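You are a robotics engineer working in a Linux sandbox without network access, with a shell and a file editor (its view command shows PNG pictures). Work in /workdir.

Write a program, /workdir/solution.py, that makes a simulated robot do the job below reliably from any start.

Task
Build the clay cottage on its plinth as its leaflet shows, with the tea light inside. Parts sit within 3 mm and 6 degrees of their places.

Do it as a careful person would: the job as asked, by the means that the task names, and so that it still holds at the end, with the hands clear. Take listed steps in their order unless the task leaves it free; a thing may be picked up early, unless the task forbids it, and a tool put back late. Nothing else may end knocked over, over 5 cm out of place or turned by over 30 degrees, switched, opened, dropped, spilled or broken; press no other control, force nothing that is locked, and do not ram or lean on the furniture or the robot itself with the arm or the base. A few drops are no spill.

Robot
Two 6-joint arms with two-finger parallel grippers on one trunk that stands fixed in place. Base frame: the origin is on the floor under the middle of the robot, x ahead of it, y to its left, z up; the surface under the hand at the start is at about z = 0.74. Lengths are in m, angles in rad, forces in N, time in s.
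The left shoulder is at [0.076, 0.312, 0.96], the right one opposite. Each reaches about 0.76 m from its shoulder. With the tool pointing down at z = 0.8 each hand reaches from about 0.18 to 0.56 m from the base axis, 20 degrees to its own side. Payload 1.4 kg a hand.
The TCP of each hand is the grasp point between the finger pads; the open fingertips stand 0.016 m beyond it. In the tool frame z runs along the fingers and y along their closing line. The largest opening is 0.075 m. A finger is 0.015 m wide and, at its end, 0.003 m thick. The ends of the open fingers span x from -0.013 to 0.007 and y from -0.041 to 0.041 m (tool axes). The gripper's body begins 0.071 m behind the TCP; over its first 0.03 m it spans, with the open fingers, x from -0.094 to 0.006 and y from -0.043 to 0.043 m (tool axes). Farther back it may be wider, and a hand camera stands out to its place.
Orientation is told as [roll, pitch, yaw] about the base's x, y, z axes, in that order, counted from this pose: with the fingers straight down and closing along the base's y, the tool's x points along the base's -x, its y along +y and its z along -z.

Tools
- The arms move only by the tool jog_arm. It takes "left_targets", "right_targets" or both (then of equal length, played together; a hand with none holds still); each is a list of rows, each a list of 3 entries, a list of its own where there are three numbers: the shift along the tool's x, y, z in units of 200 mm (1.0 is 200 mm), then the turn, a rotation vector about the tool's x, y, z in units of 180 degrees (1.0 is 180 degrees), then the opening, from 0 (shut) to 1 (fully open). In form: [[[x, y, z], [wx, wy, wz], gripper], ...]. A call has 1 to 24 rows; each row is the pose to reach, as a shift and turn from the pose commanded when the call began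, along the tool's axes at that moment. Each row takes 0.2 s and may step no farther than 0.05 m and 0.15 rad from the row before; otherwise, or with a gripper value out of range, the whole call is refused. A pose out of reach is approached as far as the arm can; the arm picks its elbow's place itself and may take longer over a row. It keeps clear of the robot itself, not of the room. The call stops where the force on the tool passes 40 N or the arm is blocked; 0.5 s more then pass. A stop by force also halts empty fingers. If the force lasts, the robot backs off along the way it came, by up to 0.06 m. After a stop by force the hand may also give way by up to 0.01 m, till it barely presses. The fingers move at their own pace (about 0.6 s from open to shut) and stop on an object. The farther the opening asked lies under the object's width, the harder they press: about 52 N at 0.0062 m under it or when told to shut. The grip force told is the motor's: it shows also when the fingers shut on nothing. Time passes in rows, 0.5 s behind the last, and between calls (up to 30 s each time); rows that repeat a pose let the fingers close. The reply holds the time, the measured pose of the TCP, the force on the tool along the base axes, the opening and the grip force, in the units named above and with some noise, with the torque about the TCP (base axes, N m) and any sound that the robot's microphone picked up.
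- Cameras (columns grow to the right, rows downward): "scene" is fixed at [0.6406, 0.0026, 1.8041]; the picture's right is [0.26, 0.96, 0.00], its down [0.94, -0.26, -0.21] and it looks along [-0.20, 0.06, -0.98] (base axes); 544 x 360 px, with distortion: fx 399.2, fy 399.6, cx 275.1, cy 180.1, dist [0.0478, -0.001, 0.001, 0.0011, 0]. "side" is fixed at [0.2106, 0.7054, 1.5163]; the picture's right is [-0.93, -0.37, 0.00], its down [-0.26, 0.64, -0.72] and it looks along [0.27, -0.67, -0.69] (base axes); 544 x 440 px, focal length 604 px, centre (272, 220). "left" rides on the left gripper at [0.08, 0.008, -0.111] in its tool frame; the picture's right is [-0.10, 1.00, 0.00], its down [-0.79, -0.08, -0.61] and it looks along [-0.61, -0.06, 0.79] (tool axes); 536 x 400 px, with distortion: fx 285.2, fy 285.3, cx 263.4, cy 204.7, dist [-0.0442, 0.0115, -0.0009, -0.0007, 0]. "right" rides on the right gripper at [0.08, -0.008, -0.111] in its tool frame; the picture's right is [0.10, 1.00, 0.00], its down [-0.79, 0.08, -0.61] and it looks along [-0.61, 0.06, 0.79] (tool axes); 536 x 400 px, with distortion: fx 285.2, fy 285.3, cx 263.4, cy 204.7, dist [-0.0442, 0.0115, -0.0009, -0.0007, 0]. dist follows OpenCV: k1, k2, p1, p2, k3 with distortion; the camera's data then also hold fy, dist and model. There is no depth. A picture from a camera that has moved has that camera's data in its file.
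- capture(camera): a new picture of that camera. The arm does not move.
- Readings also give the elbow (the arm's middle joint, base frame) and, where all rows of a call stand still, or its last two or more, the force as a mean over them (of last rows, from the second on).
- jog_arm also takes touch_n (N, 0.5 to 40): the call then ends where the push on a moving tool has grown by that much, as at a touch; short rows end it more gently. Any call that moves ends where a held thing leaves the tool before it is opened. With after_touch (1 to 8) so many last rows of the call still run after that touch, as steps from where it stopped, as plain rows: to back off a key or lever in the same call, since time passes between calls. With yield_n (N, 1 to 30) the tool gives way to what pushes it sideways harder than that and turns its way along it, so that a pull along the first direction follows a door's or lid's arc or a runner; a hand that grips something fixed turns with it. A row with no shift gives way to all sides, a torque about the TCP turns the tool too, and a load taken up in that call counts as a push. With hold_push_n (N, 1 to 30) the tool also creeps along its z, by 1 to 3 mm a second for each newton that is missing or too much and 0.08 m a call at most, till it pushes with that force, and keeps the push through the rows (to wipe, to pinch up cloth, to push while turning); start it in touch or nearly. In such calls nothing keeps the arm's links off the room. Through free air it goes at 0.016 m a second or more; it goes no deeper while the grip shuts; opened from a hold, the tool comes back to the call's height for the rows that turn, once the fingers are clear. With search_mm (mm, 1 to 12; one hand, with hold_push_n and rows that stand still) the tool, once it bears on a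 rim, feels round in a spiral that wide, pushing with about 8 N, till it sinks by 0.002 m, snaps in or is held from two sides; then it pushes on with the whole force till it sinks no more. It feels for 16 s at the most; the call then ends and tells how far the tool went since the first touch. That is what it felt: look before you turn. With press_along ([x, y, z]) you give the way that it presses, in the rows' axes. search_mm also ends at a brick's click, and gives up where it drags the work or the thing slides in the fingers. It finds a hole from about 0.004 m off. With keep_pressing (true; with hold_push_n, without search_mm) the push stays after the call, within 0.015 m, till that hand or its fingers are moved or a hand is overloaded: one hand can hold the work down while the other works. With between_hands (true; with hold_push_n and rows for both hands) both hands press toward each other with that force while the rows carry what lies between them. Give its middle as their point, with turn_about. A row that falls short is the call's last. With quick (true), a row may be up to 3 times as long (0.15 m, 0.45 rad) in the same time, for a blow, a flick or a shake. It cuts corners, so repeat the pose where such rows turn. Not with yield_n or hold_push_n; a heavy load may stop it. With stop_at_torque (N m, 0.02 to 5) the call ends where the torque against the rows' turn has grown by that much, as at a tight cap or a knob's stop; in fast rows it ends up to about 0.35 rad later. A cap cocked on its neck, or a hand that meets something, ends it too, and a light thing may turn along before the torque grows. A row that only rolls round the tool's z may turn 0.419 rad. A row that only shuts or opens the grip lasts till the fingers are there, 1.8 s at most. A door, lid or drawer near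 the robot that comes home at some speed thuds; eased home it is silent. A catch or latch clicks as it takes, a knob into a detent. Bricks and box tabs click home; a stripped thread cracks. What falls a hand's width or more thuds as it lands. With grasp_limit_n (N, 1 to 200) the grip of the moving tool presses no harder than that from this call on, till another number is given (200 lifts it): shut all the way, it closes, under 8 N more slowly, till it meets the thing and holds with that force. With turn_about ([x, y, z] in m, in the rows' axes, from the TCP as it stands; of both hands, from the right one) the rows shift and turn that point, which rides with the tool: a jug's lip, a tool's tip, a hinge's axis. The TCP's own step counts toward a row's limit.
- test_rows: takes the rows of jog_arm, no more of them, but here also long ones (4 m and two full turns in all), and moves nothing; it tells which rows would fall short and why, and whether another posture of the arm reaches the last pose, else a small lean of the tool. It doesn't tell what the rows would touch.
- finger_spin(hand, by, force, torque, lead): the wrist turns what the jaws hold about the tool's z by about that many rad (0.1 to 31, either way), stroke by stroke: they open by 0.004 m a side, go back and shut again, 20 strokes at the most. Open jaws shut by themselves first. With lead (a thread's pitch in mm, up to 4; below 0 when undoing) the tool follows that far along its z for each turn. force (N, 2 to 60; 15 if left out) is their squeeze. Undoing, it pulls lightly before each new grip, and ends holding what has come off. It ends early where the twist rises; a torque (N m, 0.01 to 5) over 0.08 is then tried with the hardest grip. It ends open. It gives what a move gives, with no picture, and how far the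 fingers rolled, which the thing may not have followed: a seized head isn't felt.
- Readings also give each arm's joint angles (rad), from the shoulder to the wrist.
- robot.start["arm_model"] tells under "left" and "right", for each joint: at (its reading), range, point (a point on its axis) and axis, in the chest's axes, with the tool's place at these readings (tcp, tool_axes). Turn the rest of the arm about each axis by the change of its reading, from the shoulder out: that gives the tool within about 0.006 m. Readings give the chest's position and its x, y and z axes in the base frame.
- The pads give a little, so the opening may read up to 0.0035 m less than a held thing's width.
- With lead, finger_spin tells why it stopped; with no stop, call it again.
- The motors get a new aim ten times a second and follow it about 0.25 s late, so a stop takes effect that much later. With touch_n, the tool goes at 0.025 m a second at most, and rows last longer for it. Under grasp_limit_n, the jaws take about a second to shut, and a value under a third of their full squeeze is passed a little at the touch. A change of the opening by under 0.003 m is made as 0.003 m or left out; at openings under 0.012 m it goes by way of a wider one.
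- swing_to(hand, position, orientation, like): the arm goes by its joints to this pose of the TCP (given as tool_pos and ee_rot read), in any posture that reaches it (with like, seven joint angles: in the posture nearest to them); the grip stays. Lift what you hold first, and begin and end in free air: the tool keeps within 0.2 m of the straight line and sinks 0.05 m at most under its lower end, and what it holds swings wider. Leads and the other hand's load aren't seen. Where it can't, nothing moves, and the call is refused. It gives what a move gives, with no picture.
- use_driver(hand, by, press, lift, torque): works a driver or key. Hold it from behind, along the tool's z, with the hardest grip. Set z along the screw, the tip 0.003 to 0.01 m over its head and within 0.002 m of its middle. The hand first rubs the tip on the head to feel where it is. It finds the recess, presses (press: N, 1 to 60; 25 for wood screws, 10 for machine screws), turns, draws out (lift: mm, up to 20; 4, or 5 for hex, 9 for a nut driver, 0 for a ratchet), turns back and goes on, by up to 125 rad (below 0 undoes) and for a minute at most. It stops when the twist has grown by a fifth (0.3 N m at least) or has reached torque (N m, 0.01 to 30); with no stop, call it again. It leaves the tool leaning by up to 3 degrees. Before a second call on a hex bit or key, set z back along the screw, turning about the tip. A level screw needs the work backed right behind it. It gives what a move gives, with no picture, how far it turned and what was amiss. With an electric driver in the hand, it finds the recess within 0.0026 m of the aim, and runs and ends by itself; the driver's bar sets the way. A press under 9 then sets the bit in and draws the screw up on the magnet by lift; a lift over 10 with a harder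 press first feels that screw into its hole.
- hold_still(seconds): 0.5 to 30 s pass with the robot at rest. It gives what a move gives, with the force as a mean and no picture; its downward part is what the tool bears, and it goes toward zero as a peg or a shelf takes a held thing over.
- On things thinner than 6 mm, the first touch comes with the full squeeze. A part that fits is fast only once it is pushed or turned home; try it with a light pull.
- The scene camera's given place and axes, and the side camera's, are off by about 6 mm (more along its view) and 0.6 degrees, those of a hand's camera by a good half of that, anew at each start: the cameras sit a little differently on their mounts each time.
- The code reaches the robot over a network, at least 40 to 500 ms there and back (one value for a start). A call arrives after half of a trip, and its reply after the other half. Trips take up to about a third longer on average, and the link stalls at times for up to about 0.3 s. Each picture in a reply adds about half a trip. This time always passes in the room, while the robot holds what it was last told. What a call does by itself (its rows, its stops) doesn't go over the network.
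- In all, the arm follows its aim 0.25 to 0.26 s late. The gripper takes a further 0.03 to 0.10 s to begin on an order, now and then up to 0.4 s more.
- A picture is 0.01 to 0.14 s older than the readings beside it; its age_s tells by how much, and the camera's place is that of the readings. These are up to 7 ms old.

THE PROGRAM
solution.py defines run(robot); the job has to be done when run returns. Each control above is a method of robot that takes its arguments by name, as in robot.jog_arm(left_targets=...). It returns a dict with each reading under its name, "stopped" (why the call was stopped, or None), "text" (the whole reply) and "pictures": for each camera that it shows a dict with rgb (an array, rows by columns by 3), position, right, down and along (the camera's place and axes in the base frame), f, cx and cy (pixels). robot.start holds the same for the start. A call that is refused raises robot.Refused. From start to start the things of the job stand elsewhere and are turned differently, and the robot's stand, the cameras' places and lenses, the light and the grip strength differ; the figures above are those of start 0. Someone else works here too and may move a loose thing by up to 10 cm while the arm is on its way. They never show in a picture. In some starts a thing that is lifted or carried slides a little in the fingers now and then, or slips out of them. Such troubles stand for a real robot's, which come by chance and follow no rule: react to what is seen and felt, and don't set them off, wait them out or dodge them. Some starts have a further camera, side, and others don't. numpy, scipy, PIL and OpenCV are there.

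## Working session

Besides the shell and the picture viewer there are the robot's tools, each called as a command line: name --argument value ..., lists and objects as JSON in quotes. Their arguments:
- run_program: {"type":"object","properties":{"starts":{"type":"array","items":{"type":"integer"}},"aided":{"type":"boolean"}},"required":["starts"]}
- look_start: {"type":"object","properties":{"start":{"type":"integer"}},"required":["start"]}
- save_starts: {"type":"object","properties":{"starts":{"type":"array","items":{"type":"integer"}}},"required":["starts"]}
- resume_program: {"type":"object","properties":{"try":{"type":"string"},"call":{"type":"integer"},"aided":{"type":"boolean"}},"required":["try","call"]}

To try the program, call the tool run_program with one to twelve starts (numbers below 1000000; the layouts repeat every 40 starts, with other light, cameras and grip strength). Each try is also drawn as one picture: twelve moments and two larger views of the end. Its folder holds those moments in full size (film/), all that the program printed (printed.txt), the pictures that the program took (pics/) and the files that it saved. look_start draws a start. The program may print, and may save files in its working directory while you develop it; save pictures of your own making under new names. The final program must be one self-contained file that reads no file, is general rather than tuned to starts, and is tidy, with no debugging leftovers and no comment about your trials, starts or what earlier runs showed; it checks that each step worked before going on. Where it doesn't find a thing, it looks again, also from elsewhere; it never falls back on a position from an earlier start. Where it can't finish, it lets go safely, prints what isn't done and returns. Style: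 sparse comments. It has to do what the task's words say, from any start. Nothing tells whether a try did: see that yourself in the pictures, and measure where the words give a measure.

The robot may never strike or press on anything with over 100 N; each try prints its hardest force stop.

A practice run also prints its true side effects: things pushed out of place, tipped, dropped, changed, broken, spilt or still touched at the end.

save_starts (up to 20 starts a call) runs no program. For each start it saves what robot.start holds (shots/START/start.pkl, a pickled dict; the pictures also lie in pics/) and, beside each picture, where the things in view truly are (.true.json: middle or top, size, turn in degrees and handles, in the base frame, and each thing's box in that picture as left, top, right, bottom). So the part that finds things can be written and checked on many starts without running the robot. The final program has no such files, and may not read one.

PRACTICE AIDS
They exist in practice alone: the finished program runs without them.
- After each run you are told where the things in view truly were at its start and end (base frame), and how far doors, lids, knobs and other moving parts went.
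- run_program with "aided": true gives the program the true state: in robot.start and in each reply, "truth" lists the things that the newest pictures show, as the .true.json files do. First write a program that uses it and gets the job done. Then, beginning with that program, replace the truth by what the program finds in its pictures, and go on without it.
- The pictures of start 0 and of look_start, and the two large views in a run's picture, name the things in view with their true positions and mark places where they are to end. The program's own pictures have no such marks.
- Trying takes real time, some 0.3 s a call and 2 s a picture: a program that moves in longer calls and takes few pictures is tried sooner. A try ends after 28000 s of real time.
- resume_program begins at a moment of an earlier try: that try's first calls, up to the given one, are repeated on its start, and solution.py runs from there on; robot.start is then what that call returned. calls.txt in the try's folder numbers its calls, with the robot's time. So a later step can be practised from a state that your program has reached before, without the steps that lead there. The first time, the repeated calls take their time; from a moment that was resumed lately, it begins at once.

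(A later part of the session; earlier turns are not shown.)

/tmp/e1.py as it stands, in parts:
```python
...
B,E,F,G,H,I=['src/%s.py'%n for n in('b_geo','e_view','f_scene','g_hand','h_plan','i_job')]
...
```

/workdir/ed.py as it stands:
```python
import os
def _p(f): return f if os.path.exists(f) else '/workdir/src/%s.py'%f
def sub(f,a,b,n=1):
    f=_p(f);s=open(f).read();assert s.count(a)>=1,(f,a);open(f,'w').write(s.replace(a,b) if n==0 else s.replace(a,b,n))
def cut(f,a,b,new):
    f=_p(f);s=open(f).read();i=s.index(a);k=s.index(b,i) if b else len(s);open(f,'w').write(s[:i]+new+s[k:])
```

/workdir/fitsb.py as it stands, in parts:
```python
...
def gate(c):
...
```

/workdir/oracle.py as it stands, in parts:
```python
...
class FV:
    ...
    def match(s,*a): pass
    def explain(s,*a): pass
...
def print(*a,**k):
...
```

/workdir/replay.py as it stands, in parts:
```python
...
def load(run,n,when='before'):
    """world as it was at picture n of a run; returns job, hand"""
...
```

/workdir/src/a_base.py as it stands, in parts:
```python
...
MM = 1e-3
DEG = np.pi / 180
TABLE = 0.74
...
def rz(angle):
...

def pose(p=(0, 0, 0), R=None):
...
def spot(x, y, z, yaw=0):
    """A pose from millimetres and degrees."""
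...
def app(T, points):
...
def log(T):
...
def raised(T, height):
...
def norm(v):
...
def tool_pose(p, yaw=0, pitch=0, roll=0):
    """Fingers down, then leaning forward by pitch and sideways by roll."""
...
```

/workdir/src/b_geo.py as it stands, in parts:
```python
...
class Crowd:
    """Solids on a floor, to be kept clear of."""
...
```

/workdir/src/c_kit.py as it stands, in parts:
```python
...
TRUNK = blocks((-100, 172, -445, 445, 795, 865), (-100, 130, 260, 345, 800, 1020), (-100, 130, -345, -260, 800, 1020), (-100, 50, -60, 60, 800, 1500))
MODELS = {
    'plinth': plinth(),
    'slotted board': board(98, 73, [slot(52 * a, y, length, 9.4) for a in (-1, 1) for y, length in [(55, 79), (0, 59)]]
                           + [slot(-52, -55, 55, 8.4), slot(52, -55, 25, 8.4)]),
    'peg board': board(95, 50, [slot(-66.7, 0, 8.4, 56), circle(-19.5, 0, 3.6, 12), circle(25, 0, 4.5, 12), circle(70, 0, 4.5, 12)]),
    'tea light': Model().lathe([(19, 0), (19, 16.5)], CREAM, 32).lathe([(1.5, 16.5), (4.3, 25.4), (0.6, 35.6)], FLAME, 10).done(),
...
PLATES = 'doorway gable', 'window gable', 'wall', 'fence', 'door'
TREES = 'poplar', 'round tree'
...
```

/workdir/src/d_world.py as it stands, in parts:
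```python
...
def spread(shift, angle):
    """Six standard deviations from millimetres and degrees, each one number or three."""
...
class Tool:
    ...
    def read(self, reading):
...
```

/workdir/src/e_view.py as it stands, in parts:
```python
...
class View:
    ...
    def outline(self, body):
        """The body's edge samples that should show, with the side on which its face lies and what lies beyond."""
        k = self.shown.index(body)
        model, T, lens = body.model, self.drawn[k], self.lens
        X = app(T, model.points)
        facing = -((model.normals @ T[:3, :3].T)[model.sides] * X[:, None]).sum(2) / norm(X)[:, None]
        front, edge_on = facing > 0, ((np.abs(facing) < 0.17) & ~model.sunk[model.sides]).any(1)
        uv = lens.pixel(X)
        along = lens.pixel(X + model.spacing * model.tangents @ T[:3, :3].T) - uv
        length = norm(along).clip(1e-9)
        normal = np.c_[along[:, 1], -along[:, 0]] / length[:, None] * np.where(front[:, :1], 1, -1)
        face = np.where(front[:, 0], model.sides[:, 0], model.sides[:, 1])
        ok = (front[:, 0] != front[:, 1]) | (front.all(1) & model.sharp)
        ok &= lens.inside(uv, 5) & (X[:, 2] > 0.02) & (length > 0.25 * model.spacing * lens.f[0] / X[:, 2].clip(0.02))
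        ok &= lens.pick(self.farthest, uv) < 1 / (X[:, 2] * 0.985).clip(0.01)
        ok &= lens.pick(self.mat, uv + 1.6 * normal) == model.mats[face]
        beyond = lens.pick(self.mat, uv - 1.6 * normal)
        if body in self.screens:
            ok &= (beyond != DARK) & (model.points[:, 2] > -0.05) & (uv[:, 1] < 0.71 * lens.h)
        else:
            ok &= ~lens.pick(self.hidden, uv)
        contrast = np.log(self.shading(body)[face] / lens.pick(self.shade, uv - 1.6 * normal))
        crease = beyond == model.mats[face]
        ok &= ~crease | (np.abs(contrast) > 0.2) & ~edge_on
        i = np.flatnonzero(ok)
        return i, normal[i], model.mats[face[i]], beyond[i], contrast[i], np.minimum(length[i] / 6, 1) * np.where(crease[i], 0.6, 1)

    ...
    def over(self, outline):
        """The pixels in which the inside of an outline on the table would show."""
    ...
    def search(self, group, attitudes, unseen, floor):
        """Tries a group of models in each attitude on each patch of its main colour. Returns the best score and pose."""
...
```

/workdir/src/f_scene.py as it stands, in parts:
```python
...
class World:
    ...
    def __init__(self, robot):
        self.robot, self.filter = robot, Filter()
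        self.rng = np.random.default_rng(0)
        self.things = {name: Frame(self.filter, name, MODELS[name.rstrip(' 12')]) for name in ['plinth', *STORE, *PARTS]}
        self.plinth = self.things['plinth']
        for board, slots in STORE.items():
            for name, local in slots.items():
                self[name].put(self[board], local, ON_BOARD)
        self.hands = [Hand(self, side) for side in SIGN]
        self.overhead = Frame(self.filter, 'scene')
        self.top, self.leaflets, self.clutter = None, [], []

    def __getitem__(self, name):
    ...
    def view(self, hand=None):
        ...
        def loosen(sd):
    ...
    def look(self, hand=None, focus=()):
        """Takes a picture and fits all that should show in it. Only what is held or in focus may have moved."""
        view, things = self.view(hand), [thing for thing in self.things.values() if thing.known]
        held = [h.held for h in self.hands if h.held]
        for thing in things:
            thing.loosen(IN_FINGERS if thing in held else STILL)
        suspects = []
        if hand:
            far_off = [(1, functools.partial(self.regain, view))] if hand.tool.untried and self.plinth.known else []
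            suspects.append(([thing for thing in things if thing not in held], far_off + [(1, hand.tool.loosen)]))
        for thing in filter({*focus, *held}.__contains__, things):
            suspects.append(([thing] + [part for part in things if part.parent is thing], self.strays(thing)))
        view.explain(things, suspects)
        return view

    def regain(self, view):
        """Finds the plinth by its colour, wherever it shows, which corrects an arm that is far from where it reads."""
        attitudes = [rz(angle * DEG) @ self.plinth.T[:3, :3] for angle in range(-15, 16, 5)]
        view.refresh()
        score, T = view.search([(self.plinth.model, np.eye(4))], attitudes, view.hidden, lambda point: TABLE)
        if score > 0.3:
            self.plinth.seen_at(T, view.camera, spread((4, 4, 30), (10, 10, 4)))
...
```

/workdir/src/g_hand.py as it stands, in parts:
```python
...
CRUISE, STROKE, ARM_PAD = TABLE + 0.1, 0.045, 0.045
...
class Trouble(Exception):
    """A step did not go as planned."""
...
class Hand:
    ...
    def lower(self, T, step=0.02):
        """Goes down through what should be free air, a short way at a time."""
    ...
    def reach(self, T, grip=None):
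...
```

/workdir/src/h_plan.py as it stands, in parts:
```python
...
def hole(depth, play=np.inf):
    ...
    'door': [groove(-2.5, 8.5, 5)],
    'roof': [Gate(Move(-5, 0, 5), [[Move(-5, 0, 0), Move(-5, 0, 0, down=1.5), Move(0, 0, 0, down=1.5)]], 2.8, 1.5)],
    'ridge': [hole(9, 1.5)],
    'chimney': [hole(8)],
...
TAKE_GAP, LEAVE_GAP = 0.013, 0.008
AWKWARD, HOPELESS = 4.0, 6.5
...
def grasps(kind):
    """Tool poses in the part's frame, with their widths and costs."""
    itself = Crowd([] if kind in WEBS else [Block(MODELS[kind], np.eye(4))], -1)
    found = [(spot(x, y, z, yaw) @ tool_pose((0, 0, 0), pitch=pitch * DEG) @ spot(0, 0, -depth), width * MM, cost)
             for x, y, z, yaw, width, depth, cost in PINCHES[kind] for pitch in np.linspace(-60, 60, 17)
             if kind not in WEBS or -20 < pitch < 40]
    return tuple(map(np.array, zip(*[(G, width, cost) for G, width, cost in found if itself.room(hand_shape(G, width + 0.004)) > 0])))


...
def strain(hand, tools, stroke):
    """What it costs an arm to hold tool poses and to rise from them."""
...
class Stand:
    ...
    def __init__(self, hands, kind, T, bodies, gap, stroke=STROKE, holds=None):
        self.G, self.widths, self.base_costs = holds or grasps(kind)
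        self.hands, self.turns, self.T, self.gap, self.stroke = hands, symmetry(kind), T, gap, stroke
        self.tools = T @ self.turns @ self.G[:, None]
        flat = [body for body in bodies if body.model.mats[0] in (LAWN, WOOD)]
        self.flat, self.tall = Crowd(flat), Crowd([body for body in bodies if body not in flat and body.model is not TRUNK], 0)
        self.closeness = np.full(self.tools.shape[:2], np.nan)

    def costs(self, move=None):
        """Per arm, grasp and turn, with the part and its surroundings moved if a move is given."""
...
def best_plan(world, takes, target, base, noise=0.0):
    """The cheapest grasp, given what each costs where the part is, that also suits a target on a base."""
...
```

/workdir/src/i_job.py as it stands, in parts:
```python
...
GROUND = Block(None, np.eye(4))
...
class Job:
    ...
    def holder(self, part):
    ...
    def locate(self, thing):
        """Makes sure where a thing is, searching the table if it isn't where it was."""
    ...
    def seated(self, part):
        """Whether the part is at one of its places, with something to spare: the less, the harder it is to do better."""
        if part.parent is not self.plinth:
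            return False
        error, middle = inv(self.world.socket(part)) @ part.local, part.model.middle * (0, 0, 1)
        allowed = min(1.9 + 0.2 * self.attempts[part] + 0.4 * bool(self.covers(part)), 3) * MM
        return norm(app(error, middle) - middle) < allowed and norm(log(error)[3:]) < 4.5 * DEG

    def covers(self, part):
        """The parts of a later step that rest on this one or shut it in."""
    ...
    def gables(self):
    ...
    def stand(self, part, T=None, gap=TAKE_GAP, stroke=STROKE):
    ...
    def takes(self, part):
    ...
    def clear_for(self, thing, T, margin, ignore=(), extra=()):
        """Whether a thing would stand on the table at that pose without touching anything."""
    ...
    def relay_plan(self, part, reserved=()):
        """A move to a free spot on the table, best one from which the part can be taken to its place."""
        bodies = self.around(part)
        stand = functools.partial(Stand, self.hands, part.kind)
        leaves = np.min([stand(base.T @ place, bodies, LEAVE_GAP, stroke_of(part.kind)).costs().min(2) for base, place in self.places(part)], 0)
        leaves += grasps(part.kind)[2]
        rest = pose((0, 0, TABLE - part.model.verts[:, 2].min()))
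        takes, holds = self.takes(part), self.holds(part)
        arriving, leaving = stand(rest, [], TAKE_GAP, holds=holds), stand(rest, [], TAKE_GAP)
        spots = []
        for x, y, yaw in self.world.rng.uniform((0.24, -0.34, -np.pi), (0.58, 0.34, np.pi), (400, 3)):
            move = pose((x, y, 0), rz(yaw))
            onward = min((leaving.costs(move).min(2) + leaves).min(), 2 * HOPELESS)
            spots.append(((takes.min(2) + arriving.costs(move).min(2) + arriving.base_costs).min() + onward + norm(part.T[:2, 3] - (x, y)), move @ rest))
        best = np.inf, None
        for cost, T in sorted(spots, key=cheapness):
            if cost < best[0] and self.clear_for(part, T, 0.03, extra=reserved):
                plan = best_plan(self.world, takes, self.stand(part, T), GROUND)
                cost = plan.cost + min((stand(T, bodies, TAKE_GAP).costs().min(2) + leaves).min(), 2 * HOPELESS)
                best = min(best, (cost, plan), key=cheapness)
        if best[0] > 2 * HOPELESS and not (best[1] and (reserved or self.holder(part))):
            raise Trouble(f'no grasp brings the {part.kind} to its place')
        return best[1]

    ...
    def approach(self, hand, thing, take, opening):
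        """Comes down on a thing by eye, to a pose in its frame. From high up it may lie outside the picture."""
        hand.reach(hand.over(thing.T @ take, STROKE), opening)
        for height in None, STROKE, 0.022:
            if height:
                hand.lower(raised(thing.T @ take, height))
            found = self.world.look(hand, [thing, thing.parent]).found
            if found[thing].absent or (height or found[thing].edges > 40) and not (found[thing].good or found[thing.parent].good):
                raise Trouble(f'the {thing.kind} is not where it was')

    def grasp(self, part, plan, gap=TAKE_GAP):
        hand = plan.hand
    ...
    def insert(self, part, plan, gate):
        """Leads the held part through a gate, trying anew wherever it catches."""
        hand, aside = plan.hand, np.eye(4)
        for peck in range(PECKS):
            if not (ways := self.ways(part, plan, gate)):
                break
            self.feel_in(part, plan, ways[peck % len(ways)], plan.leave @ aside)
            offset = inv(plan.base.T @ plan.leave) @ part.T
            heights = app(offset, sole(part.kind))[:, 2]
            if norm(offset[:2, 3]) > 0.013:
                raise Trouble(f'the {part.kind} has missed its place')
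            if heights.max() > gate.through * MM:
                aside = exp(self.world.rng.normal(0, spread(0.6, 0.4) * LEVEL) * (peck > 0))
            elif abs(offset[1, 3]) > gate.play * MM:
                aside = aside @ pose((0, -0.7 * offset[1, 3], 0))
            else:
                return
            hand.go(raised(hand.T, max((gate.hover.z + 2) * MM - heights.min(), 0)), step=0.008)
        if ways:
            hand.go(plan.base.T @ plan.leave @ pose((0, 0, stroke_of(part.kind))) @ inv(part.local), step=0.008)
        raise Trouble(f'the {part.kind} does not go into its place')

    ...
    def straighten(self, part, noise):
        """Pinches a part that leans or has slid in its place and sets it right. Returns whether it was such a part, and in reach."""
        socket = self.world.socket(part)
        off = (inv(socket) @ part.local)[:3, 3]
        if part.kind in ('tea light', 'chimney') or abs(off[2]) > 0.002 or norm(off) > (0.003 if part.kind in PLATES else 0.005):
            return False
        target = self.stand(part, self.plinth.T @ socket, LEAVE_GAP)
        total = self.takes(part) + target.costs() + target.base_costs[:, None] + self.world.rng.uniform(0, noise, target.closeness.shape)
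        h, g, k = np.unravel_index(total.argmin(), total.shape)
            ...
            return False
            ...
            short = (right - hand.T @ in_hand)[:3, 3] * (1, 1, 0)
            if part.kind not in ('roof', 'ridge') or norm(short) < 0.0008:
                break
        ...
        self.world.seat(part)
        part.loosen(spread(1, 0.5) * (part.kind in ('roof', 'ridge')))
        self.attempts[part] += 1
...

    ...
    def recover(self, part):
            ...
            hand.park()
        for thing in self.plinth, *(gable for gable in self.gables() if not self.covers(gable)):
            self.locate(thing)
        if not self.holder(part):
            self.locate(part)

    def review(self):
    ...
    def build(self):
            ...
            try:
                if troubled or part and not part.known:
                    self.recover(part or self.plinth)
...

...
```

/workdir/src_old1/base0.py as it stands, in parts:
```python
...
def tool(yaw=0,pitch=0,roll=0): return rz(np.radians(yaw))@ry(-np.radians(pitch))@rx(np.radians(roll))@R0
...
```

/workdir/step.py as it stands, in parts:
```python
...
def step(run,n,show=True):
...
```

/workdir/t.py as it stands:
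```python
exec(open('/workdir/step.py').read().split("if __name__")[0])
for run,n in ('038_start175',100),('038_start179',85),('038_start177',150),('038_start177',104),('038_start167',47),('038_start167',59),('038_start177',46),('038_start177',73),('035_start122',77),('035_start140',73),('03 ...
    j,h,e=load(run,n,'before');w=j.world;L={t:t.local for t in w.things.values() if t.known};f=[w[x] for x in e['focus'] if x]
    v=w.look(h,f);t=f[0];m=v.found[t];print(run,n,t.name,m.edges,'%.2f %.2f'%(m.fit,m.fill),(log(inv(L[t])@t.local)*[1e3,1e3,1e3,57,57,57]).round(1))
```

```bash
cd /workdir && sed -n 1,125p src/b_geo.py
```

```text
# ---------------------------------------------------------------- solids and drawing

class Model:
    """Flat-faced solids, given in millimetres, with sample points along their edges."""

    def __init__(self):
        self.verts, self.faces, self.mats, self.sunk, self.solids = [], [], [], [], []

    def _ring(self, poly, z, T):
        poly = np.array(poly, float)
        if np.sum(poly[:, 0] * np.roll(poly[:, 1], -1) - poly[:, 1] * np.roll(poly[:, 0], -1)) < 0:
            poly = poly[::-1]
        points = np.c_[poly, np.full(len(poly), z)] * MM
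        self.verts += list(points if T is None else app(T, points))
        return list(range(len(self.verts) - len(poly), len(self.verts)))

    def _face(self, loops, mat, sunk=False):
        self.faces.append(loops)
        self.mats.append(mat)
        self.sunk.append(sunk)

    def _band(self, low, high, mat, sunk=False):
        for i in range(len(low)):
            self._face([[low[i - 1], low[i], high[i], high[i - 1]]], mat, sunk)

    def _top(self, ring, z, pockets, mat, T):
        loops = [ring]
        for poly, depth, *island in pockets:
            rim, floor = self._ring(poly, z, T), self._ring(poly, z - depth, T)
            self._band(floor[::-1], rim[::-1], mat, True)
            loops.append(rim[::-1])
            if island:
                foot, head = self._ring(island[0], z - depth, T), self._ring(island[0], z, T)
                self._band(foot, head, mat, True)
                self._face([floor, foot[::-1]], mat, True)
                self._top(head, z, island[1], mat, T)
            else:
                self._face([floor], mat, True)
        self._face(loops, mat)
        return loops

    def loft(self, sections, mat, holes=(), pockets=(), T=None):
        first = len(self.verts)
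        rings = [self._ring(poly, z, T) for poly, z in sections]
        self.solids.append(slice(first, len(self.verts)))
        for low, high in zip(rings, rings[1:]):
            self._band(low, high, mat)
        z0, z1 = sections[0][1], sections[-1][1]
        bottom, top = [rings[0][::-1]], self._top(rings[-1], z1, pockets, mat, T)
        for hole in holes:
            low, high = self._ring(hole, z0, T), self._ring(hole, z1, T)
            self._band(low[::-1], high[::-1], mat, True)
            bottom.append(low)
            top.append(high[::-1])
        self._face(bottom, mat)
        return self

    def prism(self, poly, z0, z1, mat, **features):
        return self.loft([(poly, z0), (poly, z1)], mat, **features)

    def plate(self, outline, thickness, mat, holes=()):
        """An outline in the x-z plane, drawn out along y."""
        return self.prism(outline, -thickness / 2, thickness / 2, mat, holes=holes, T=pose(R=rx(np.pi / 2)))

    def lathe(self, profile, mat, sides=20, **features):
        return self.loft([(circle(0, 0, r, sides), z) for r, z in profile], mat, **features)

    def done(self, spacing=1.5, grain=4):
        V = self.verts = np.array(self.verts)
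        self.mats, self.sunk = np.array(self.mats), np.array(self.sunk)
        normals = np.array([np.cross(V[f[0]], np.roll(V[f[0]], -1, 0)).sum(0) for f in self.faces])
        self.normals = normals / norm(normals)[:, None].clip(1e-15)
        self.anchor = np.array([f[0][0] for f in self.faces])
        owner = {(a, b): k for k, f in enumerate(self.faces) for loop in f for a, b in zip(loop, loop[1:] + loop[:1])}
        rows = []
        for (a, b), k in owner.items():
            if a < b and self.normals[k] @ self.normals[owner[b, a]] < 0.9999:
                n = max(1, round(norm(V[b] - V[a]) / (spacing * MM)))
                rows += [(a, b, k, owner[b, a], (i + 0.5) / n) for i in range(n)]
        rows = np.array(rows)
        self.ends, self.sides, self.share = rows[:, :2].astype(int), rows[:, 2:4].astype(int), rows[:, 4:]
        along = V[self.ends[:, 1]] - V[self.ends[:, 0]]
        self.points = V[self.ends[:, 0]] + self.share * along
        self.tangents = along / norm(along)[:, None].clip(1e-12)
        self.sharp = (self.normals[self.sides[:, 0]] * self.normals[self.sides[:, 1]]).sum(1) < 0.71
        self.spacing = spacing * MM
        self.middle = (V.min(0) + V.max(0)) / 2
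        self.radius = norm(V - self.middle).max()
        self.hulls = [bounding_planes(V[solid]) for solid in self.solids]
        self.skin = np.concatenate([skin(V[solid], grain * MM) for solid in self.solids])
        self.fuzz = 0.6 * max(grain - 4, 0) * MM
        self.bounds = V.min(0) - FAR, V.max(0) + FAR
        return self

    def distances(self, points):
        """About how far points lie outside the solids' convex hulls."""
        found = np.full(len(points), FAR)
        near = np.all((points > self.bounds[0]) & (points < self.bounds[1]), 1)
        for planes in self.hulls if near.any() else ():
            found[near] = np.minimum(found[near], (planes[:, :3] @ points[near].T + planes[:, 3:]).max(0))
        return found


class Block:
    """A solid whose place is taken as given."""
    known = True

    def __init__(self, model, T):
        self.model, self.T = model, T


class Crowd:
    """Solids on a floor, to be kept clear of."""

    def __init__(self, bodies, floor=TABLE):
        self.solids = [(body.model, inv(body.T)) for body in bodies if body.known]
        self.floor = floor

    def distances(self, points):
        return np.min([points[:, 2] - self.floor] + [model.distances(app(T, points)) for model, T in self.solids], 0)

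    def rooms(self, blocks):
        """How near the blocks come to the floor and to each solid."""
```

```bash
cd /workdir && python3 - <<'E'
from ed import *
sub('e_view','''        front, edge_on = facing > 0, ((np.abs(facing) < 0.17) & ~model.sunk[model.sides]).any(1)
''','''        front, sunk = facing > 0, model.sunk[model.sides]
        edge_on = ((np.abs(facing) < 0.17) & ~sunk).any(1)
''')
sub('e_view','''        ok = (front[:, 0] != front[:, 1]) | (front.all(1) & model.sharp)
''','''        ok = ((front[:, 0] != front[:, 1]) | (front.all(1) & model.sharp)) & ~(edge_on & sunk.any(1))
''')
E
python3 t.py
```

```text
038_start175 100 wall 1 124 0.74 0.94 [-0.4 -0.   0.1 -0.5 -0.4  0.1]
038_start179 85 wall 2 148 0.84 0.95 [ 0.3 -0.1 -0.2 -0.  -0.1  0.1]
038_start177 150 fence 94 0.84 1.00 [-0.   0.  -0.1 -0.2  0.1 -0.1]
038_start177 104 wall 1 141 0.84 0.95 [ 0.   0.1  0.  -0.  -0.  -0.2]
038_start167 47 window gable 137 0.85 1.00 [-0.2  0.  -0.1 -0.1  0.1 -0. ]
038_start167 59 window gable 72 0.98 0.98 [ 0.  -0.1 -0.  -0.1 -0.1  0. ]
038_start177 46 doorway gable 314 0.86 1.00 [ 1.9  0.   0.2 11.4  0.1 -0.1]
038_start177 73 window gable 160 0.98 0.92 [ 1.2  0.   0.4 10.6 -0.   0.3]
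035_start122 77 wall 1 133 0.82 0.98 [ 0.  0.  0. -0. -0.  0.]
035_start140 73 wall 2 132 0.84 0.97 [-0.  -0.1 -0.1 -0.  -0.1  0.1]
035_start159 43 fence 148 0.57 0.96 [ 0.1  0.1 -0.   0.  -0.  -0.1]
035_start159 124 fence 84 0.82 0.99 [-3.6  2.4  2.6  3.2  1.2 -0.6]
```

```bash
cd /workdir && sed -n 378,530p runs/038_start163/log.txt | grep -v "SLIDE roof" | cut -c1-200 | head -n 75; echo; grep -E "FETCH|NUDGE|RELAY|TROUBLE|GRASP roof|found roof|DONE roof|DRAG" runs/038_start308/log.txt | cut -c1-160
```

```text
1226   final roof 1 [-153.8 -78.3 -196.3 14.0 -32.5 -44.3]
1226   final roof 2 [-290.5 -97.7 -292.1 6.5 -33.1 -22.6]
1226   final ridge [168.6 -29.3 -80.2 0.2 0.1 -29.6]
1226   final chimney [214.9 22.1 -92.4 -0.1 -0.1 -9.7]
1226   final poplar [341.9 21.2 -2.0 0.1 0.1 -9.7]
1226   final round tree [233.4 -34.5 -1.7 0.1 -0.0 -9.7]
1235   #235 L   PL:425/0.95/1.00 r1:246/0.67/0.87
1235 GRASP roof 1 right cost 0.9 pitch 29 [ 598. -135.  740.] take [-3.  0. 24.]
1244   #236 R to[-47.3 0.8 -86.7 6.2 -4.1 -3.2] lag[-2.1 -1.8  3.6] PL:173/0.99/1.00 r1:184/0.82/0.96
1247   #237 R to[-20.7 0.8 -41.3 0.3 -0.6 -0.5] lag[ 1.1 -0.8  2.9] PL:191/0.99/1.00 r1:298/0.76/0.96
1250   #238 R to[-7.4 2.6 -19.3 -0.6 -0.1 -0.0] lag[-2.3 -1.1  1.6] PL:189/0.96/0.99 r1:293/0.76/0.97
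1252   #239 R to[0.6 0.5 -1.5 0.0 -0.1 0.0] lag[ 1.3 -0.6  5.7] PL:167/0.99/0.99 r1:271/0.70/0.97
1255   SHUT r1 [ 0.1 -1.9  0.9] [ 0.5  0.9 -0.2]
1255   gripped 19.0 of 20.0
1257 TEXT stopped in row 5 (right hand): the held thing left the tool; the commanded pose is now the measured one ["right joints allow a turn about the tool's z of: [0.175, -1.047]", 'stopped in row 5
1257 TROUBLE in advance the roof slipped out of the fingers
1275 LOCATE plinth True
1283   #240 L   PL:255/0.91/1.00
1283   found plinth [419.  13. 754.] -62
1283 LOCATE doorway gable True
1283   #241 L at[0.1 -0.1 -0.2 -0.6 0.3 -0.1]  PL:254/0.90/1.00 gD:311/0.87/0.99
1283   found doorway gable [400.   4. 746.] 118
1283 LOCATE window gable True
1288   #242 L at[-0.2 0.2 -0.1 0.1 -0.2 -0.1]  PL:333/0.88/0.99 gW:308/0.87/0.99 r2:230/0.50/0.77
1288   found window gable [458.  34. 745.] -62
1288 LOCATE roof 1 False
1296   #243 S   PL:577/0.93/0.99
1306   #244 L   PL:59/0.97/1.00 r1:375/0.81/0.91
1306   found roof 1 [ 590. -134.  740.] 68
1321   #245 L   PL:532/0.93/1.00 r1:291/0.74/0.87
1321 GRASP roof 1 right cost 1.0 pitch 30 [ 590. -134.  740.] take [-3.  0. 24.]
1330   #246 R to[-45.9 2.4 -83.2 -0.3 0.5 -0.2] lag[-3.2 -1.6  1.5] PL:213/0.99/1.00 r1:239/0.86/0.96
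1333   #247 R to[-21.5 0.8 -40.2 -0.0 -0.3 -0.3] lag[ 0.7 -0.2  4.9] PL:177/0.98/1.00 r1:297/0.71/0.97
1335   #248 R to[-7.4 2.3 -18.1 0.1 -0.1 0.2] lag[-1.  -0.2  3. ] PL:174/0.95/0.99 r1:293/0.71/0.97
1337   #249 R to[0.8 0.9 -1.7 -0.2 0.0 0.1] lag[-1.6 -1.2  3.4] PL:155/0.98/0.99 r1:272/0.70/0.96
1339   #250 R to[0.8 0.9 -1.7 -0.2 -0.1 0.1] lag[-1.7 -1.3  3.2] PL:154/0.99/0.99 r1:272/0.70/0.97
1341   #251 R to[0.5 0.7 -1.5 0.1 -0.0 0.1] lag[-0.1 -0.6  3.2] PL:155/0.98/0.99 r1:272/0.67/0.96
1344   SHUT r1 [ 0.7 -0.8  0.6] [-0.5  0.  -0.9]
1344   gripped 19.0 of 20.0
1347   #252 R  lag[-1.6 -0.4 -3.2] PL:175/0.97/1.00 r1:245/0.70/0.98
1347 PLACE roof 1 in hand [1.2 0.1 -1.3 0.0 0.1 -0.0] pitch -5
1362   #253 L at[-34.0 2.7 65.7 6.4 0.7 5.0] 
1362   #254 R at[-34.2 2.3 65.2 6.7 0.4 4.6] lag[ 1.  -0.7 -1.7] PL:262/0.56/0.92 r1:193/0.85/0.97
1381   #255 L at[-34.6 2.3 65.6 6.7 0.6 4.5]  PL:516/0.91/1.00 r1:315/0.86/0.90
1385   #256 L at[-0.5 -0.7 13.8 -0.2 0.1 -0.2]  PL:515/0.86/1.00 r1:298/0.81/0.96
1385   #257 R at[-0.4 -1.5 13.8 -0.2 -0.1 -0.1]  PL:223/0.64/0.87 r1:193/0.81/0.98
1385 INSERT roof 1 5
1388   #258 L at[-5.7 1.0 6.9 0.1 0.0 0.0]  PL:513/0.87/1.00 r1:279/0.84/0.95
1388   #259 R at[-4.9 0.3 6.0 0.1 -0.3 0.0]  PL:264/0.75/0.87 r1:193/0.78/0.98
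1393   #260 L at[-2.8 2.8 0.3 0.0 0.2 0.3]  PL:510/0.89/1.00 r1:274/0.92/0.97
1393   #261 R at[-3.5 1.3 0.3 -0.1 0.1 0.4]  PL:238/0.78/0.91 r1:195/0.84/0.98
1393   FEEL r1 0/1/0 (-4.9 0.3 6.0 t-0.3 l-0.1) (-1.2 1.3 0.9 t-0.0 l-0.0) seen (-3.5 1.3 0.3 t0.1 l0.1) pl 0.1
1393 IN r1 5 1
1396   OPEN r1 [-0.4  1.6  0.4] [-0.1 -0.2  0.2]
1398   #262 L at[-1.9 0.4 -0.1 -0.0 0.7 0.3]  PL:510/0.88/1.00 r1:320/0.82/0.89 MOVED r1[1.6 -1.0 -0.4 0.1 0.6 -0.1]
1398   #263 R at[-0.7 0.9 -0.2 0.1 0.8 -0.0]  PL:294/0.75/0.96 r1:234/0.85/0.97
1398 DONE roof 1 [-0.7 0.9 -0.2 0.1 0.8 -0.0] True
1398 FETCH roof 2 [ 693. -273.  739.]
1398 NUDGE roof 2 [ 693. -273.  739.] 94
1398 RELAY roof 2
1398 TROUBLE in relay_plan no grasp brings the roof to its place
1422 LOCATE plinth True
1432   #264 R   PL:412/0.88/1.00
1432   found plinth [419.  13. 754.] -62
1432 LOCATE roof 2 True
1439   #265 R   r2:373/0.91/0.92
1439   found roof 2 [ 694. -273.  739.] 95
1439 FETCH roof 2 [ 694. -273.  739.]
1439 NUDGE roof 2 [ 694. -273.  739.] 95
1439 RELAY roof 2
1439 TROUBLE in relay_plan no grasp brings the roof to its place
1452 LOCATE plinth True
1460   #266 R   PL:327/0.84/0.99
1460   found plinth [419.  14. 754.] -62
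1460 LOCATE roof 2 True

  93   found roof 1 [ 546. -347.  741.] 1
  98   found roof 2 [ 763. -367.  740.] 126
  98 RELAY tea light
 251   DRAG 0/2.3/z0.0 9/2.6/z-0.9 15/3.2/z0.4 25/3.3/z0.5 35/3.5/z0.5 44/3.7/z0.2 52/4.1/z0.9 65/4.0/z1.1 74/4.1/z0.0 87/4.0/z0.6 94/4.3/z0.7 104/4.5/z1.4 116/
 478   DRAG 0/2.5/z0.0 17/1.9/z-1.2 29/2.0/z-1.6 41/2.0/z-0.5 53/1.9/z-0.6 66/1.8/z-1.0 76/2.0/z-0.7 87/2.1/z-0.2
 702   DRAG 0/0.6/z0.0 4/0.7/z-0.5
 735   DRAG 0/2.4/z0.0 3/3.5/z1.2 4/4.8/z0.3
1005   DRAG 0/2.5/z0.0 12/2.5/z-0.5 24/2.5/z-1.5 36/2.5/z-1.5 48/2.5/z-2.2 60/2.5/z-1.7 71/2.6/z-2.4
1064 GRASP roof 1 right cost 0.6 pitch 22 [ 546. -346.  740.] take [-2.  0. 25.]
1106 DONE roof 1 [0.2 0.7 -0.1 -0.1 0.7 -0.3] True
1106 FETCH roof 2 [ 764. -365.  738.]
1106 NUDGE roof 2 [ 764. -365.  738.] 127
1160   found roof 2 [ 781. -345.  740.] 95
1160 RELAY roof 2
1160 TROUBLE in relay_plan no grasp brings the roof to its place
1188   found roof 2 [ 781. -345.  740.] 95
1188 RELAY roof 2
1200 GRASP roof 2 right cost 3.9 pitch 53 [ 781. -345.  739.] take [ 0. 43. 15.]
1252 DONE roof 2 [-114.9 114.4 -169.0 -11.8 -33.2 35.2] False
1260 GRASP roof 2 right cost 3.0 pitch 30 [ 516. -179.  741.] take [-0. -6. 16.]
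1318 DONE roof 2 [-0.2 0.4 -0.1 -0.2 0.2 -0.1] True
```

```bash
cd /workdir && awk '$1>=1460' runs/038_start163/log.txt | grep -v "SLIDE roof" | cut -c1-170 | head -n 24; cat > t.py <<'E'
exec(open('/workdir/step.py').read().split("if __name__")[0])
j,h,e=load('038_start163',265,'after');w=j.world;p=w['roof 2']
print(w.clutter,w.leaflets)
for hand in w.hands: print(hand.side,hand.tool.errors[:3]*1e3)
st=j.stand(p);c=st.costs();print(np.sort(c.ravel())[:5])
s=np.array([strain(hand,st.tools,st.stroke) for hand in w.hands]);
for g in np.argsort(s[1,:,0])[:8]: print(g,s[1,g,0],st.closeness[g,0],(st.G[g][:3,3]*1e3).round(),round(np.arcsin(-st.tools[g,0][2,0])*57.3))
E
python3 t.py
```

```text
1460   #266 R   PL:327/0.84/0.99
1460   found plinth [419.  14. 754.] -62
1460 LOCATE roof 2 True
1466   #267 R   r2:381/0.88/0.90
1466   found roof 2 [ 694. -273.  739.] 95
1466 RELAY roof 2
1475   #268 L   PL:359/0.93/1.00 r2:290/0.61/0.81
1475 GRASP roof 2 right cost 2.7 pitch 30 [ 694. -273.  739.] take [ 0. 40. 17.]
1481   #269 R to[-48.8 -2.2 -92.4 0.2 -0.0 -0.0] lag[-1.9  1.1  4.4] r2:310/0.81/0.94
1484   #270 R to[-21.7 -1.2 -40.0 0.2 -0.1 -0.1] lag[0.7 1.1 5.2] r2:310/0.79/0.94
1486   #271 R to[-9.5 -0.2 -19.8 -0.2 -0.1 0.0] lag[0.8 0.8 5. ] r2:307/0.80/0.93
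1488   #272 R to[0.4 -0.4 0.6 0.0 -0.2 -0.0] lag[-0.5  1.1  1.2] r2:302/0.72/0.90
1491   SHUT r2 [-0.7 -1.2  0. ] [ 0.7 -0.3  1.3]
1491   gripped 47.9 of 48.4
1495   #273 R  lag[-1.1  0.7 -3.9] r2:257/0.69/0.85 MOVED r2[0.2 -2.2 1.1 0.4 -0.3 0.1]
1495 PLACE roof 2 in hand [0.2 -0.7 0.3 0.7 -0.3 0.1] pitch 30
1500   #274 L   PL:363/0.94/1.00 r2:143/0.73/0.82
1500   #275 R  lag[-1.6 -2.9 -4.1] r2:254/0.68/0.92
1508   #276 L   PL:77/1.00/1.00 r2:310/0.90/0.89
1508   #277 R  lag[-1.6  0.5  3.4] PL:17/1.00/1.00 r2:246/0.72/0.93
1508 INSERT roof 2 8
1510   #278 L   PL:48/0.91/1.00 r2:306/0.86/0.89
1510   #279 R  lag[-0.6  1.6  2.1] PL:23/1.00/1.00 r2:247/0.74/0.91
1515   #280 L   PL:53/0.85/1.00 r2:305/0.89/0.91
[] []
left [[-41.746   4.061   2.021  18.696  -5.686  27.217]
 [ -3.237 -12.161   5.172   2.813  -3.201  -0.624]
 [  4.611  11.127  -5.942  -2.149  -6.178   2.26 ]]
right [[ 44.452  -0.335  -8.446 -72.634  19.575 -43.175]
 [ -5.688 -28.751  -9.669 -10.133   1.727  -2.087]
 [  3.168   5.131  16.033   0.396  -3.042   4.387]]
[inf inf inf inf inf]
249 0.16267053088097277 inf [ 0. 40. 17.] 30
232 0.16267053088097277 inf [ 0. 40. 16.] 30
165 0.30587910057668716 inf [ 0.  7. 15.] 38
182 0.30587910057668716 inf [ 0.  7. 17.] 38
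233 0.30587910057668716 inf [ 0. 41. 15.] 38
250 0.30587910057668716 inf [ 0. 41. 17.] 38
183 0.4940290048151176 inf [ 0.  8. 16.] 45
166 0.4940290048151176 inf [ 0.  8. 14.] 45
```

```bash
cd /workdir && cat > t.py <<'E'
import glob,re
for d in sorted(glob.glob('runs/03[58]_start*')):
    out=[]
    for l in open(d+'/log.txt'):
        for m in re.finditer(r'\b(PL|SB|PB|tea|r1|r2):(\d+)/([\d.]+)/([\d.]+)',l):
            e,f,g=map(float,m.groups()[1:])
            if e>=40 and f+g/2<0.85 and not(f>0.55 and g>0.4): out.append(re.search(r'#\d+',l)[0]+m[0])
    print(d[14:],*out[:9],len(out))
E
python3 t.py | cut -c1-260
```

```text
121 0
122 #177r2:331/0.07/0.35 #178r2:343/0.06/0.30 #179r2:344/0.06/0.31 #181r2:299/0.07/0.34 #247r1:136/0.27/1.00 5
126 0
129 0
130 #27r2:211/0.43/0.75 #31r2:215/0.39/0.73 #191PL:149/0.52/0.63 3
134 #131r2:134/0.46/0.68 1
140 #113r2:298/0.46/0.69 #114r1:197/0.42/0.76 2
144 #131r1:121/0.39/0.49 #132r1:111/0.33/0.39 2
151 #21r2:197/0.40/0.59 #27r2:197/0.44/0.64 #29r2:204/0.42/0.65 #31r2:205/0.42/0.63 #33r2:198/0.38/0.64 #35r2:201/0.44/0.65 #37r2:204/0.42/0.65 #39r2:207/0.42/0.65 #59r2:171/0.09/0.46 30
155 #133r2:296/0.49/0.67 1
156 #256SB:135/0.53/0.61 1
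159 #140r1:323/0.44/0.64 #169r2:312/0.14/0.07 #175r2:373/0.07/0.04 #187r2:151/0.40/0.85 #193r2:151/0.39/0.84 #201r1:308/0.31/0.21 #209r1:363/0.29/0.23 #217r1:274/0.39/0.32 #231r1:266/0.42/0.38 19
163 #41tea:158/0.00/0.00 #43tea:155/0.00/0.00 #45tea:157/0.18/0.57 3
165 #17PL:707/0.06/0.96 #18PL:852/0.05/0.97 #213SB:515/0.62/0.23 #218SB:544/0.58/0.28 #220SB:542/0.59/0.30 5
167 #23tea:161/0.00/0.00 #24tea:152/0.00/0.00 #25tea:155/0.00/0.00 #49SB:188/0.10/0.85 #54SB:121/0.29/0.98 #255SB:227/0.47/0.66 6
169 #170r2:147/0.48/0.70 #172r2:152/0.37/0.63 #174r2:153/0.35/0.66 3
173 #21r2:310/0.00/0.09 #24r2:309/0.00/0.09 #27r2:309/0.00/0.08 #30r2:247/0.02/0.10 #32r2:311/0.00/0.09 #34r2:349/0.00/0.11 #37r2:309/0.00/0.08 7
175 #269r2:108/0.11/0.97 1
177 0
179 #60r2:174/0.46/0.70 #61r2:167/0.48/0.68 #62r2:158/0.46/0.69 #63r2:162/0.41/0.72 4
184 #8SB:408/0.26/0.99 #227r1:146/0.33/1.00 2
192 #112r2:170/0.44/0.66 #113r2:139/0.45/0.64 #114r2:144/0.15/0.39 #165r2:368/0.16/0.47 #172r2:323/0.26/0.77 #182r2:309/0.29/0.31 #215r2:92/0.12/0.95 7
199 #45r2:317/0.48/0.69 #137r2:348/0.47/0.73 #166r1:114/0.43/0.81 #175r1:118/0.37/0.78 4
308 #207r2:371/0.17/0.37 1
```

```bash
cd /workdir && python3 - <<'E'
from ed import *
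# floor at the part's own foot
sub('h_plan','''        self.flat, self.tall = Crowd(flat), Crowd([body for body in bodies if body not in flat and body.model is not TRUNK], 0)
''','''        self.flat = Crowd(flat, min(app(T, MODELS[kind].verts)[:, 2].min(), TABLE + 0.002))
        self.tall = Crowd([body for body in bodies if body not in flat and body.model is not TRUNK], 0)
''')
# flat grasps of plates
sub('h_plan','''    found = [(spot(x, y, z, yaw) @ tool_pose((0, 0, 0), pitch=pitch * DEG) @ spot(0, 0, -depth), width * MM, cost)
''','''    found = [(spot(x, y, z, yaw) @ tool_pose((0, 0, 0), pitch=pitch * DEG) @ spot(0, 0, -depth), width * MM,
              cost + (kind in PLATES) * (max(abs(pitch) - 45, 0) / 12) ** 2)
''')
# things that have gone
sub('f_scene','''        self.top, self.leaflets, self.clutter = None, [], []
''','''        self.top, self.leaflets, self.clutter, self.doubted = None, [], [], set()
''')
sub('f_scene','''        view.explain(things, suspects)
        return view
''','''        view.explain(things, suspects)
        self.doubted |= {thing for thing, match in view.found.items() if match.edges >= 100 and match.fit < 0.15}
        self.doubted -= {thing for thing, match in view.found.items() if match.good}
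        return view

    def missing(self):
        """The things that stand by themselves and aren't where they were."""
        return [thing for thing in self.things.values() if thing.parent is None and (thing in self.doubted or not thing.known)]
''')
sub('i_job','''            if height:
                hand.lower(raised(thing.T @ take, height))
''','''            if height:
                hand.lower(above(height))
''')
sub('i_job','''        hand.reach(hand.over(thing.T @ take, STROKE), opening)
''','''        def above(height):
            return thing.T @ raised(take, height) if thing.kind in PLATES else raised(thing.T @ take, height)

        hand.reach(hand.over(raised(above(STROKE), -STROKE), STROKE), opening)
''')
sub('i_job','''                raise Trouble(f'the {thing.kind} is not where it was')

    def grasp''','''                self.world.doubted.add(thing.root)
                raise Trouble(f'the {thing.kind} is not where it was')

    def grasp''')
sub('i_job','''        for thing in self.plinth, *(gable for gable in self.gables() if not self.covers(gable)):
            self.locate(thing)
        if not self.holder(part):
            self.locate(part)
''','''        for thing in dict.fromkeys([self.plinth, *self.world.missing(), *(gable for gable in self.gables() if not self.covers(gable)), part]):
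            if not self.holder(thing):
                self.locate(thing)
''')
sub('i_job','if troubled or part and not part.known:','if troubled or self.world.missing():')
cut('i_job','''        for x, y, yaw in self.world.rng.uniform((0.24''','''        if best[0] > 2 * HOPELESS and not''','''        for x, y, yaw in self.world.rng.uniform((0.24, -0.34, -np.pi), (0.6, 0.34, np.pi), (2000, 3)):
            move = pose((x, y, 0), rz(yaw))
            if len(spots) < 200 and self.clear_for(part, move @ rest, 0.016, extra=reserved):
                tight = 2.5 * (not self.clear_for(part, move @ rest, 0.03, extra=reserved))
                there = (takes.min(2) + arriving.costs(move).min(2) + arriving.base_costs).min() + norm(part.T[:2, 3] - (x, y))
                spots.append((tight + there + min((leaving.costs(move).min(2) + leaves).min(), 2 * HOPELESS), tight, move @ rest))
        best = np.inf, None
        for cost, tight, T in sorted(spots, key=cheapness):
            if cost < best[0]:
                plan = best_plan(self.world, takes, self.stand(part, T), GROUND)
                cost = tight + plan.cost + min((stand(T, bodies, TAKE_GAP).costs().min(2) + leaves).min(), 2 * HOPELESS)
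                best = min(best, (cost, plan), key=cheapness)
''')
# centring of roofs and ridge
sub('h_plan','2.8, 1.5)]','2.8, 0.7)]')
sub('h_plan','hole(9, 1.5)','hole(9, 0.7)')
sub('i_job','abs(offset[1, 3]) > gate.play * MM:','abs(offset[1, 3]) > (gate.play + 0.25 * peck) * MM:')
sub('i_job','''        if part.kind in ('tea light', 'chimney') or abs(off[2]) > 0.002 or norm(off) > (0.003 if part.kind in PLATES else 0.005):
            return False
''','''        pinned = part.kind in ('roof', 'ridge') and self.covers(part)
        if not (pinned or part.kind in PLATES + TREES) or abs(off[2]) > 0.002 or norm(off) > (0.003 if part.kind in PLATES else 0.005):
            return False
''')
sub('i_job',"if part.kind not in ('roof', 'ridge') or norm(short) < 0.0008:","if not pinned or norm(short) < 0.0008:")
sub('i_job',"part.loosen(spread(1, 0.5) * (part.kind in ('roof', 'ridge')))","part.loosen(spread(1, 0.5) * bool(pinned))")
sub('i_job','0.4 * bool(self.covers(part)), 3)','0.2 * bool(self.covers(part)), 3)')
E
cat ed.py; grep -n "def raised" -A4 src/a_base.py; sed -n '/def relay_plan/,/def rest_plan/p' src/i_job.py; cat oracle.py | head -n 70
```

```text
import os
def _p(f): return f if os.path.exists(f) else '/workdir/src/%s.py'%f
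def sub(f,a,b,n=1):
    f=_p(f);s=open(f).read();assert s.count(a)>=1,(f,a);open(f,'w').write(s.replace(a,b) if n==0 else s.replace(a,b,n))
def cut(f,a,b,new):
    f=_p(f);s=open(f).read();i=s.index(a);k=s.index(b,i) if b else len(s);open(f,'w').write(s[:i]+new+s[k:])
97:def raised(T, height):
98-    return shifted(T, (0, 0, height))
99-
100-
101-def between(A, B, share):
    def relay_plan(self, part, reserved=()):
        """A move to a free spot on the table, best one from which the part can be taken to its place."""
        bodies = self.around(part)
        stand = functools.partial(Stand, self.hands, part.kind)
        leaves = np.min([stand(base.T @ place, bodies, LEAVE_GAP, stroke_of(part.kind)).costs().min(2) for base, place in self.places(part)], 0)
        leaves += grasps(part.kind)[2]
        rest = pose((0, 0, TABLE - part.model.verts[:, 2].min()))
        takes, holds = self.takes(part), self.holds(part)
        arriving, leaving = stand(rest, [], TAKE_GAP, holds=holds), stand(rest, [], TAKE_GAP)
        spots = []
        for x, y, yaw in self.world.rng.uniform((0.24, -0.34, -np.pi), (0.6, 0.34, np.pi), (2000, 3)):
            move = pose((x, y, 0), rz(yaw))
            if len(spots) < 200 and self.clear_for(part, move @ rest, 0.016, extra=reserved):
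                tight = 2.5 * (not self.clear_for(part, move @ rest, 0.03, extra=reserved))
                there = (takes.min(2) + arriving.costs(move).min(2) + arriving.base_costs).min() + norm(part.T[:2, 3] - (x, y))
                spots.append((tight + there + min((leaving.costs(move).min(2) + leaves).min(), 2 * HOPELESS), tight, move @ rest))
        best = np.inf, None
        for cost, tight, T in sorted(spots, key=cheapness):
            if cost < best[0]:
                plan = best_plan(self.world, takes, self.stand(part, T), GROUND)
                cost = tight + plan.cost + min((stand(T, bodies, TAKE_GAP).costs().min(2) + leaves).min(), 2 * HOPELESS)
                best = min(best, (cost, plan), key=cheapness)
        if best[0] > 2 * HOPELESS and not (best[1] and (reserved or self.holder(part))):
            raise Trouble(f'no grasp brings the {part.kind} to its place')
        return best[1]

    def rest_plan(self, part):
# planning-only dry run: perfect arms, no pictures after the survey
import os;os.environ['OMP_NUM_THREADS']=os.environ['OPENBLAS_NUM_THREADS']='1'
exec(open('dev2.py').read())
for f in ['src/h_plan.py','src/i_job.py']: exec(compile(open('/workdir/'+f).read(),f,'exec'))
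cv2.setNumThreads(1);STICKING=STICKING*1e-3
import traceback
class Dry(Still):
    def __init__(s,n): super().__init__(n);s.t=0;s.looks=0;s.calls=0
def send(h,orders,grips=None,**o):
    r=h.robot;r.calls+=1;r.t+=0.2*len(orders)+0.9
    q,room=h.tool.solve(np.array(orders))
    if room.min()<-0.15: LOG.append('!unreach %.2f'%room.min())
    h.order=orders[-1];h.tool.read(q[-1]);h.grip=(grips or [h.grip])[-1];h.opening=h.grip if h.grip>0 else getattr(h,'expect',0);h.body.model=gripper_at(round(h.opening*1e4));return True
Hand.send=send
class FV:
    def __init__(s,c): s.camera=c;s.found=collections.defaultdict(lambda:Match(100,50,1,500,1))
    def match(s,*a): pass
    def explain(s,*a): pass
World.face=lambda *a:True
Hand.pressing=lambda h,T,p,f:h.joints_for(T)
def look(w,hand=None,focus=()): w.robot.looks+=1;return FV(hand.camera if hand else w.overhead)
World.look=look
_survey=World.survey
def survey(w):
    q=[h.tool.reading for h in w.hands]
    for h in w.hands: h.tool.read(np.delete(w.robot.start[h.side+'_joint angles'],2))
    _survey(w)
    for h,a in zip(w.hands,q): h.tool.read(a)
    seen=set();it=titems(w.robot.n)
    for k,T in it:
        if k in('plinth','slotted board','peg board','tea light','roof'):
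            n=k if k!='roof' else 'roof 2' if 'roof 1' in seen else 'roof 1';seen.add(n);w[n].put(None,T,STILL)
    for b,sl in STORE.items():
        if b not in seen:
            for k,T in it:
                if k in sl: w[b].put(None,T@inv(sl[k]),STILL)
    w.clutter=[c for c in w.clutter if all(norm((app(c.T,c.model.middle)-w[n].T[:3,3])[:2])>0.13 for n in w.things if w[n].known)]
World.survey=survey
def wrap(name,f):
    g=getattr(Job,name)
    def h(j,*a,**k):
        f(j,*a);return g(j,*a,**k)
    setattr(Job,name,h)
def pit(T): return round(np.arcsin(-T[2,0])*57.3)
def lg(j,part,plan,*a):
    plan.hand.expect=plan.width-0.001
    LOG.append('%s:%s%.1f/%d%s'%(part.name[:3]+part.name[-1],plan.hand.side[0].upper(),plan.cost,pit(part.T@plan.take),'' if plan.leave is None or pit(plan.base.T@plan.leave@plan.take)==pit(part.T@plan.take) else '>%d'%pit(plan.base.T@plan.leave@plan.take)))
wrap('grasp',lg)
wrap('slide',lambda j,t,by:LOG.append('SLIDE %s %s %d'%(t.name[:4],(by[:2]*1e3).round().astype(int).tolist(),by[5]*57.3)))
wrap('fetch',lambda j,p:LOG.append('FETCH'))
wrap('relay_plan',lambda j,p,*a:LOG.append('RELAY'))
_vp=viewpoint
def viewpoint(w,hands,points,*a,**k):
    h,T=_vp(w,hands,points,*a,**k)
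    if 'busy' in k:
        d=(T@h.camera.local)[:3,3]-points.mean(0) if h else None
        if not h or norm(d)>0.42: LOG.append('(w%d,%d)'%(norm(d)*100,np.arcsin(d[2]/norm(d))*57.3) if h else '(NOWATCH)')
    return h,T
_print=print
def print(*a,**k):
    if str(a[0]).startswith('Trying'): LOG.append('!!'+a[0][14:])
    else: _print(*a,**k)
def release(j,hand,*a,_r=Job.release):
    for p in j.parts:
        if p.parent is j.plinth: p.local=min((pl@S for pl in PLACES[p.kind] for S in symmetry(p.kind)),key=lambda T:norm(log(inv(T)@p.local)*[30,30,30,1,1,1]))
        elif p.parent is None and p.known: p.local[2,3]=TABLE
    _r(j,hand,*a)
Job.release=release
if __name__=='__main__':
  for n in eval(sys.argv[1]):
```

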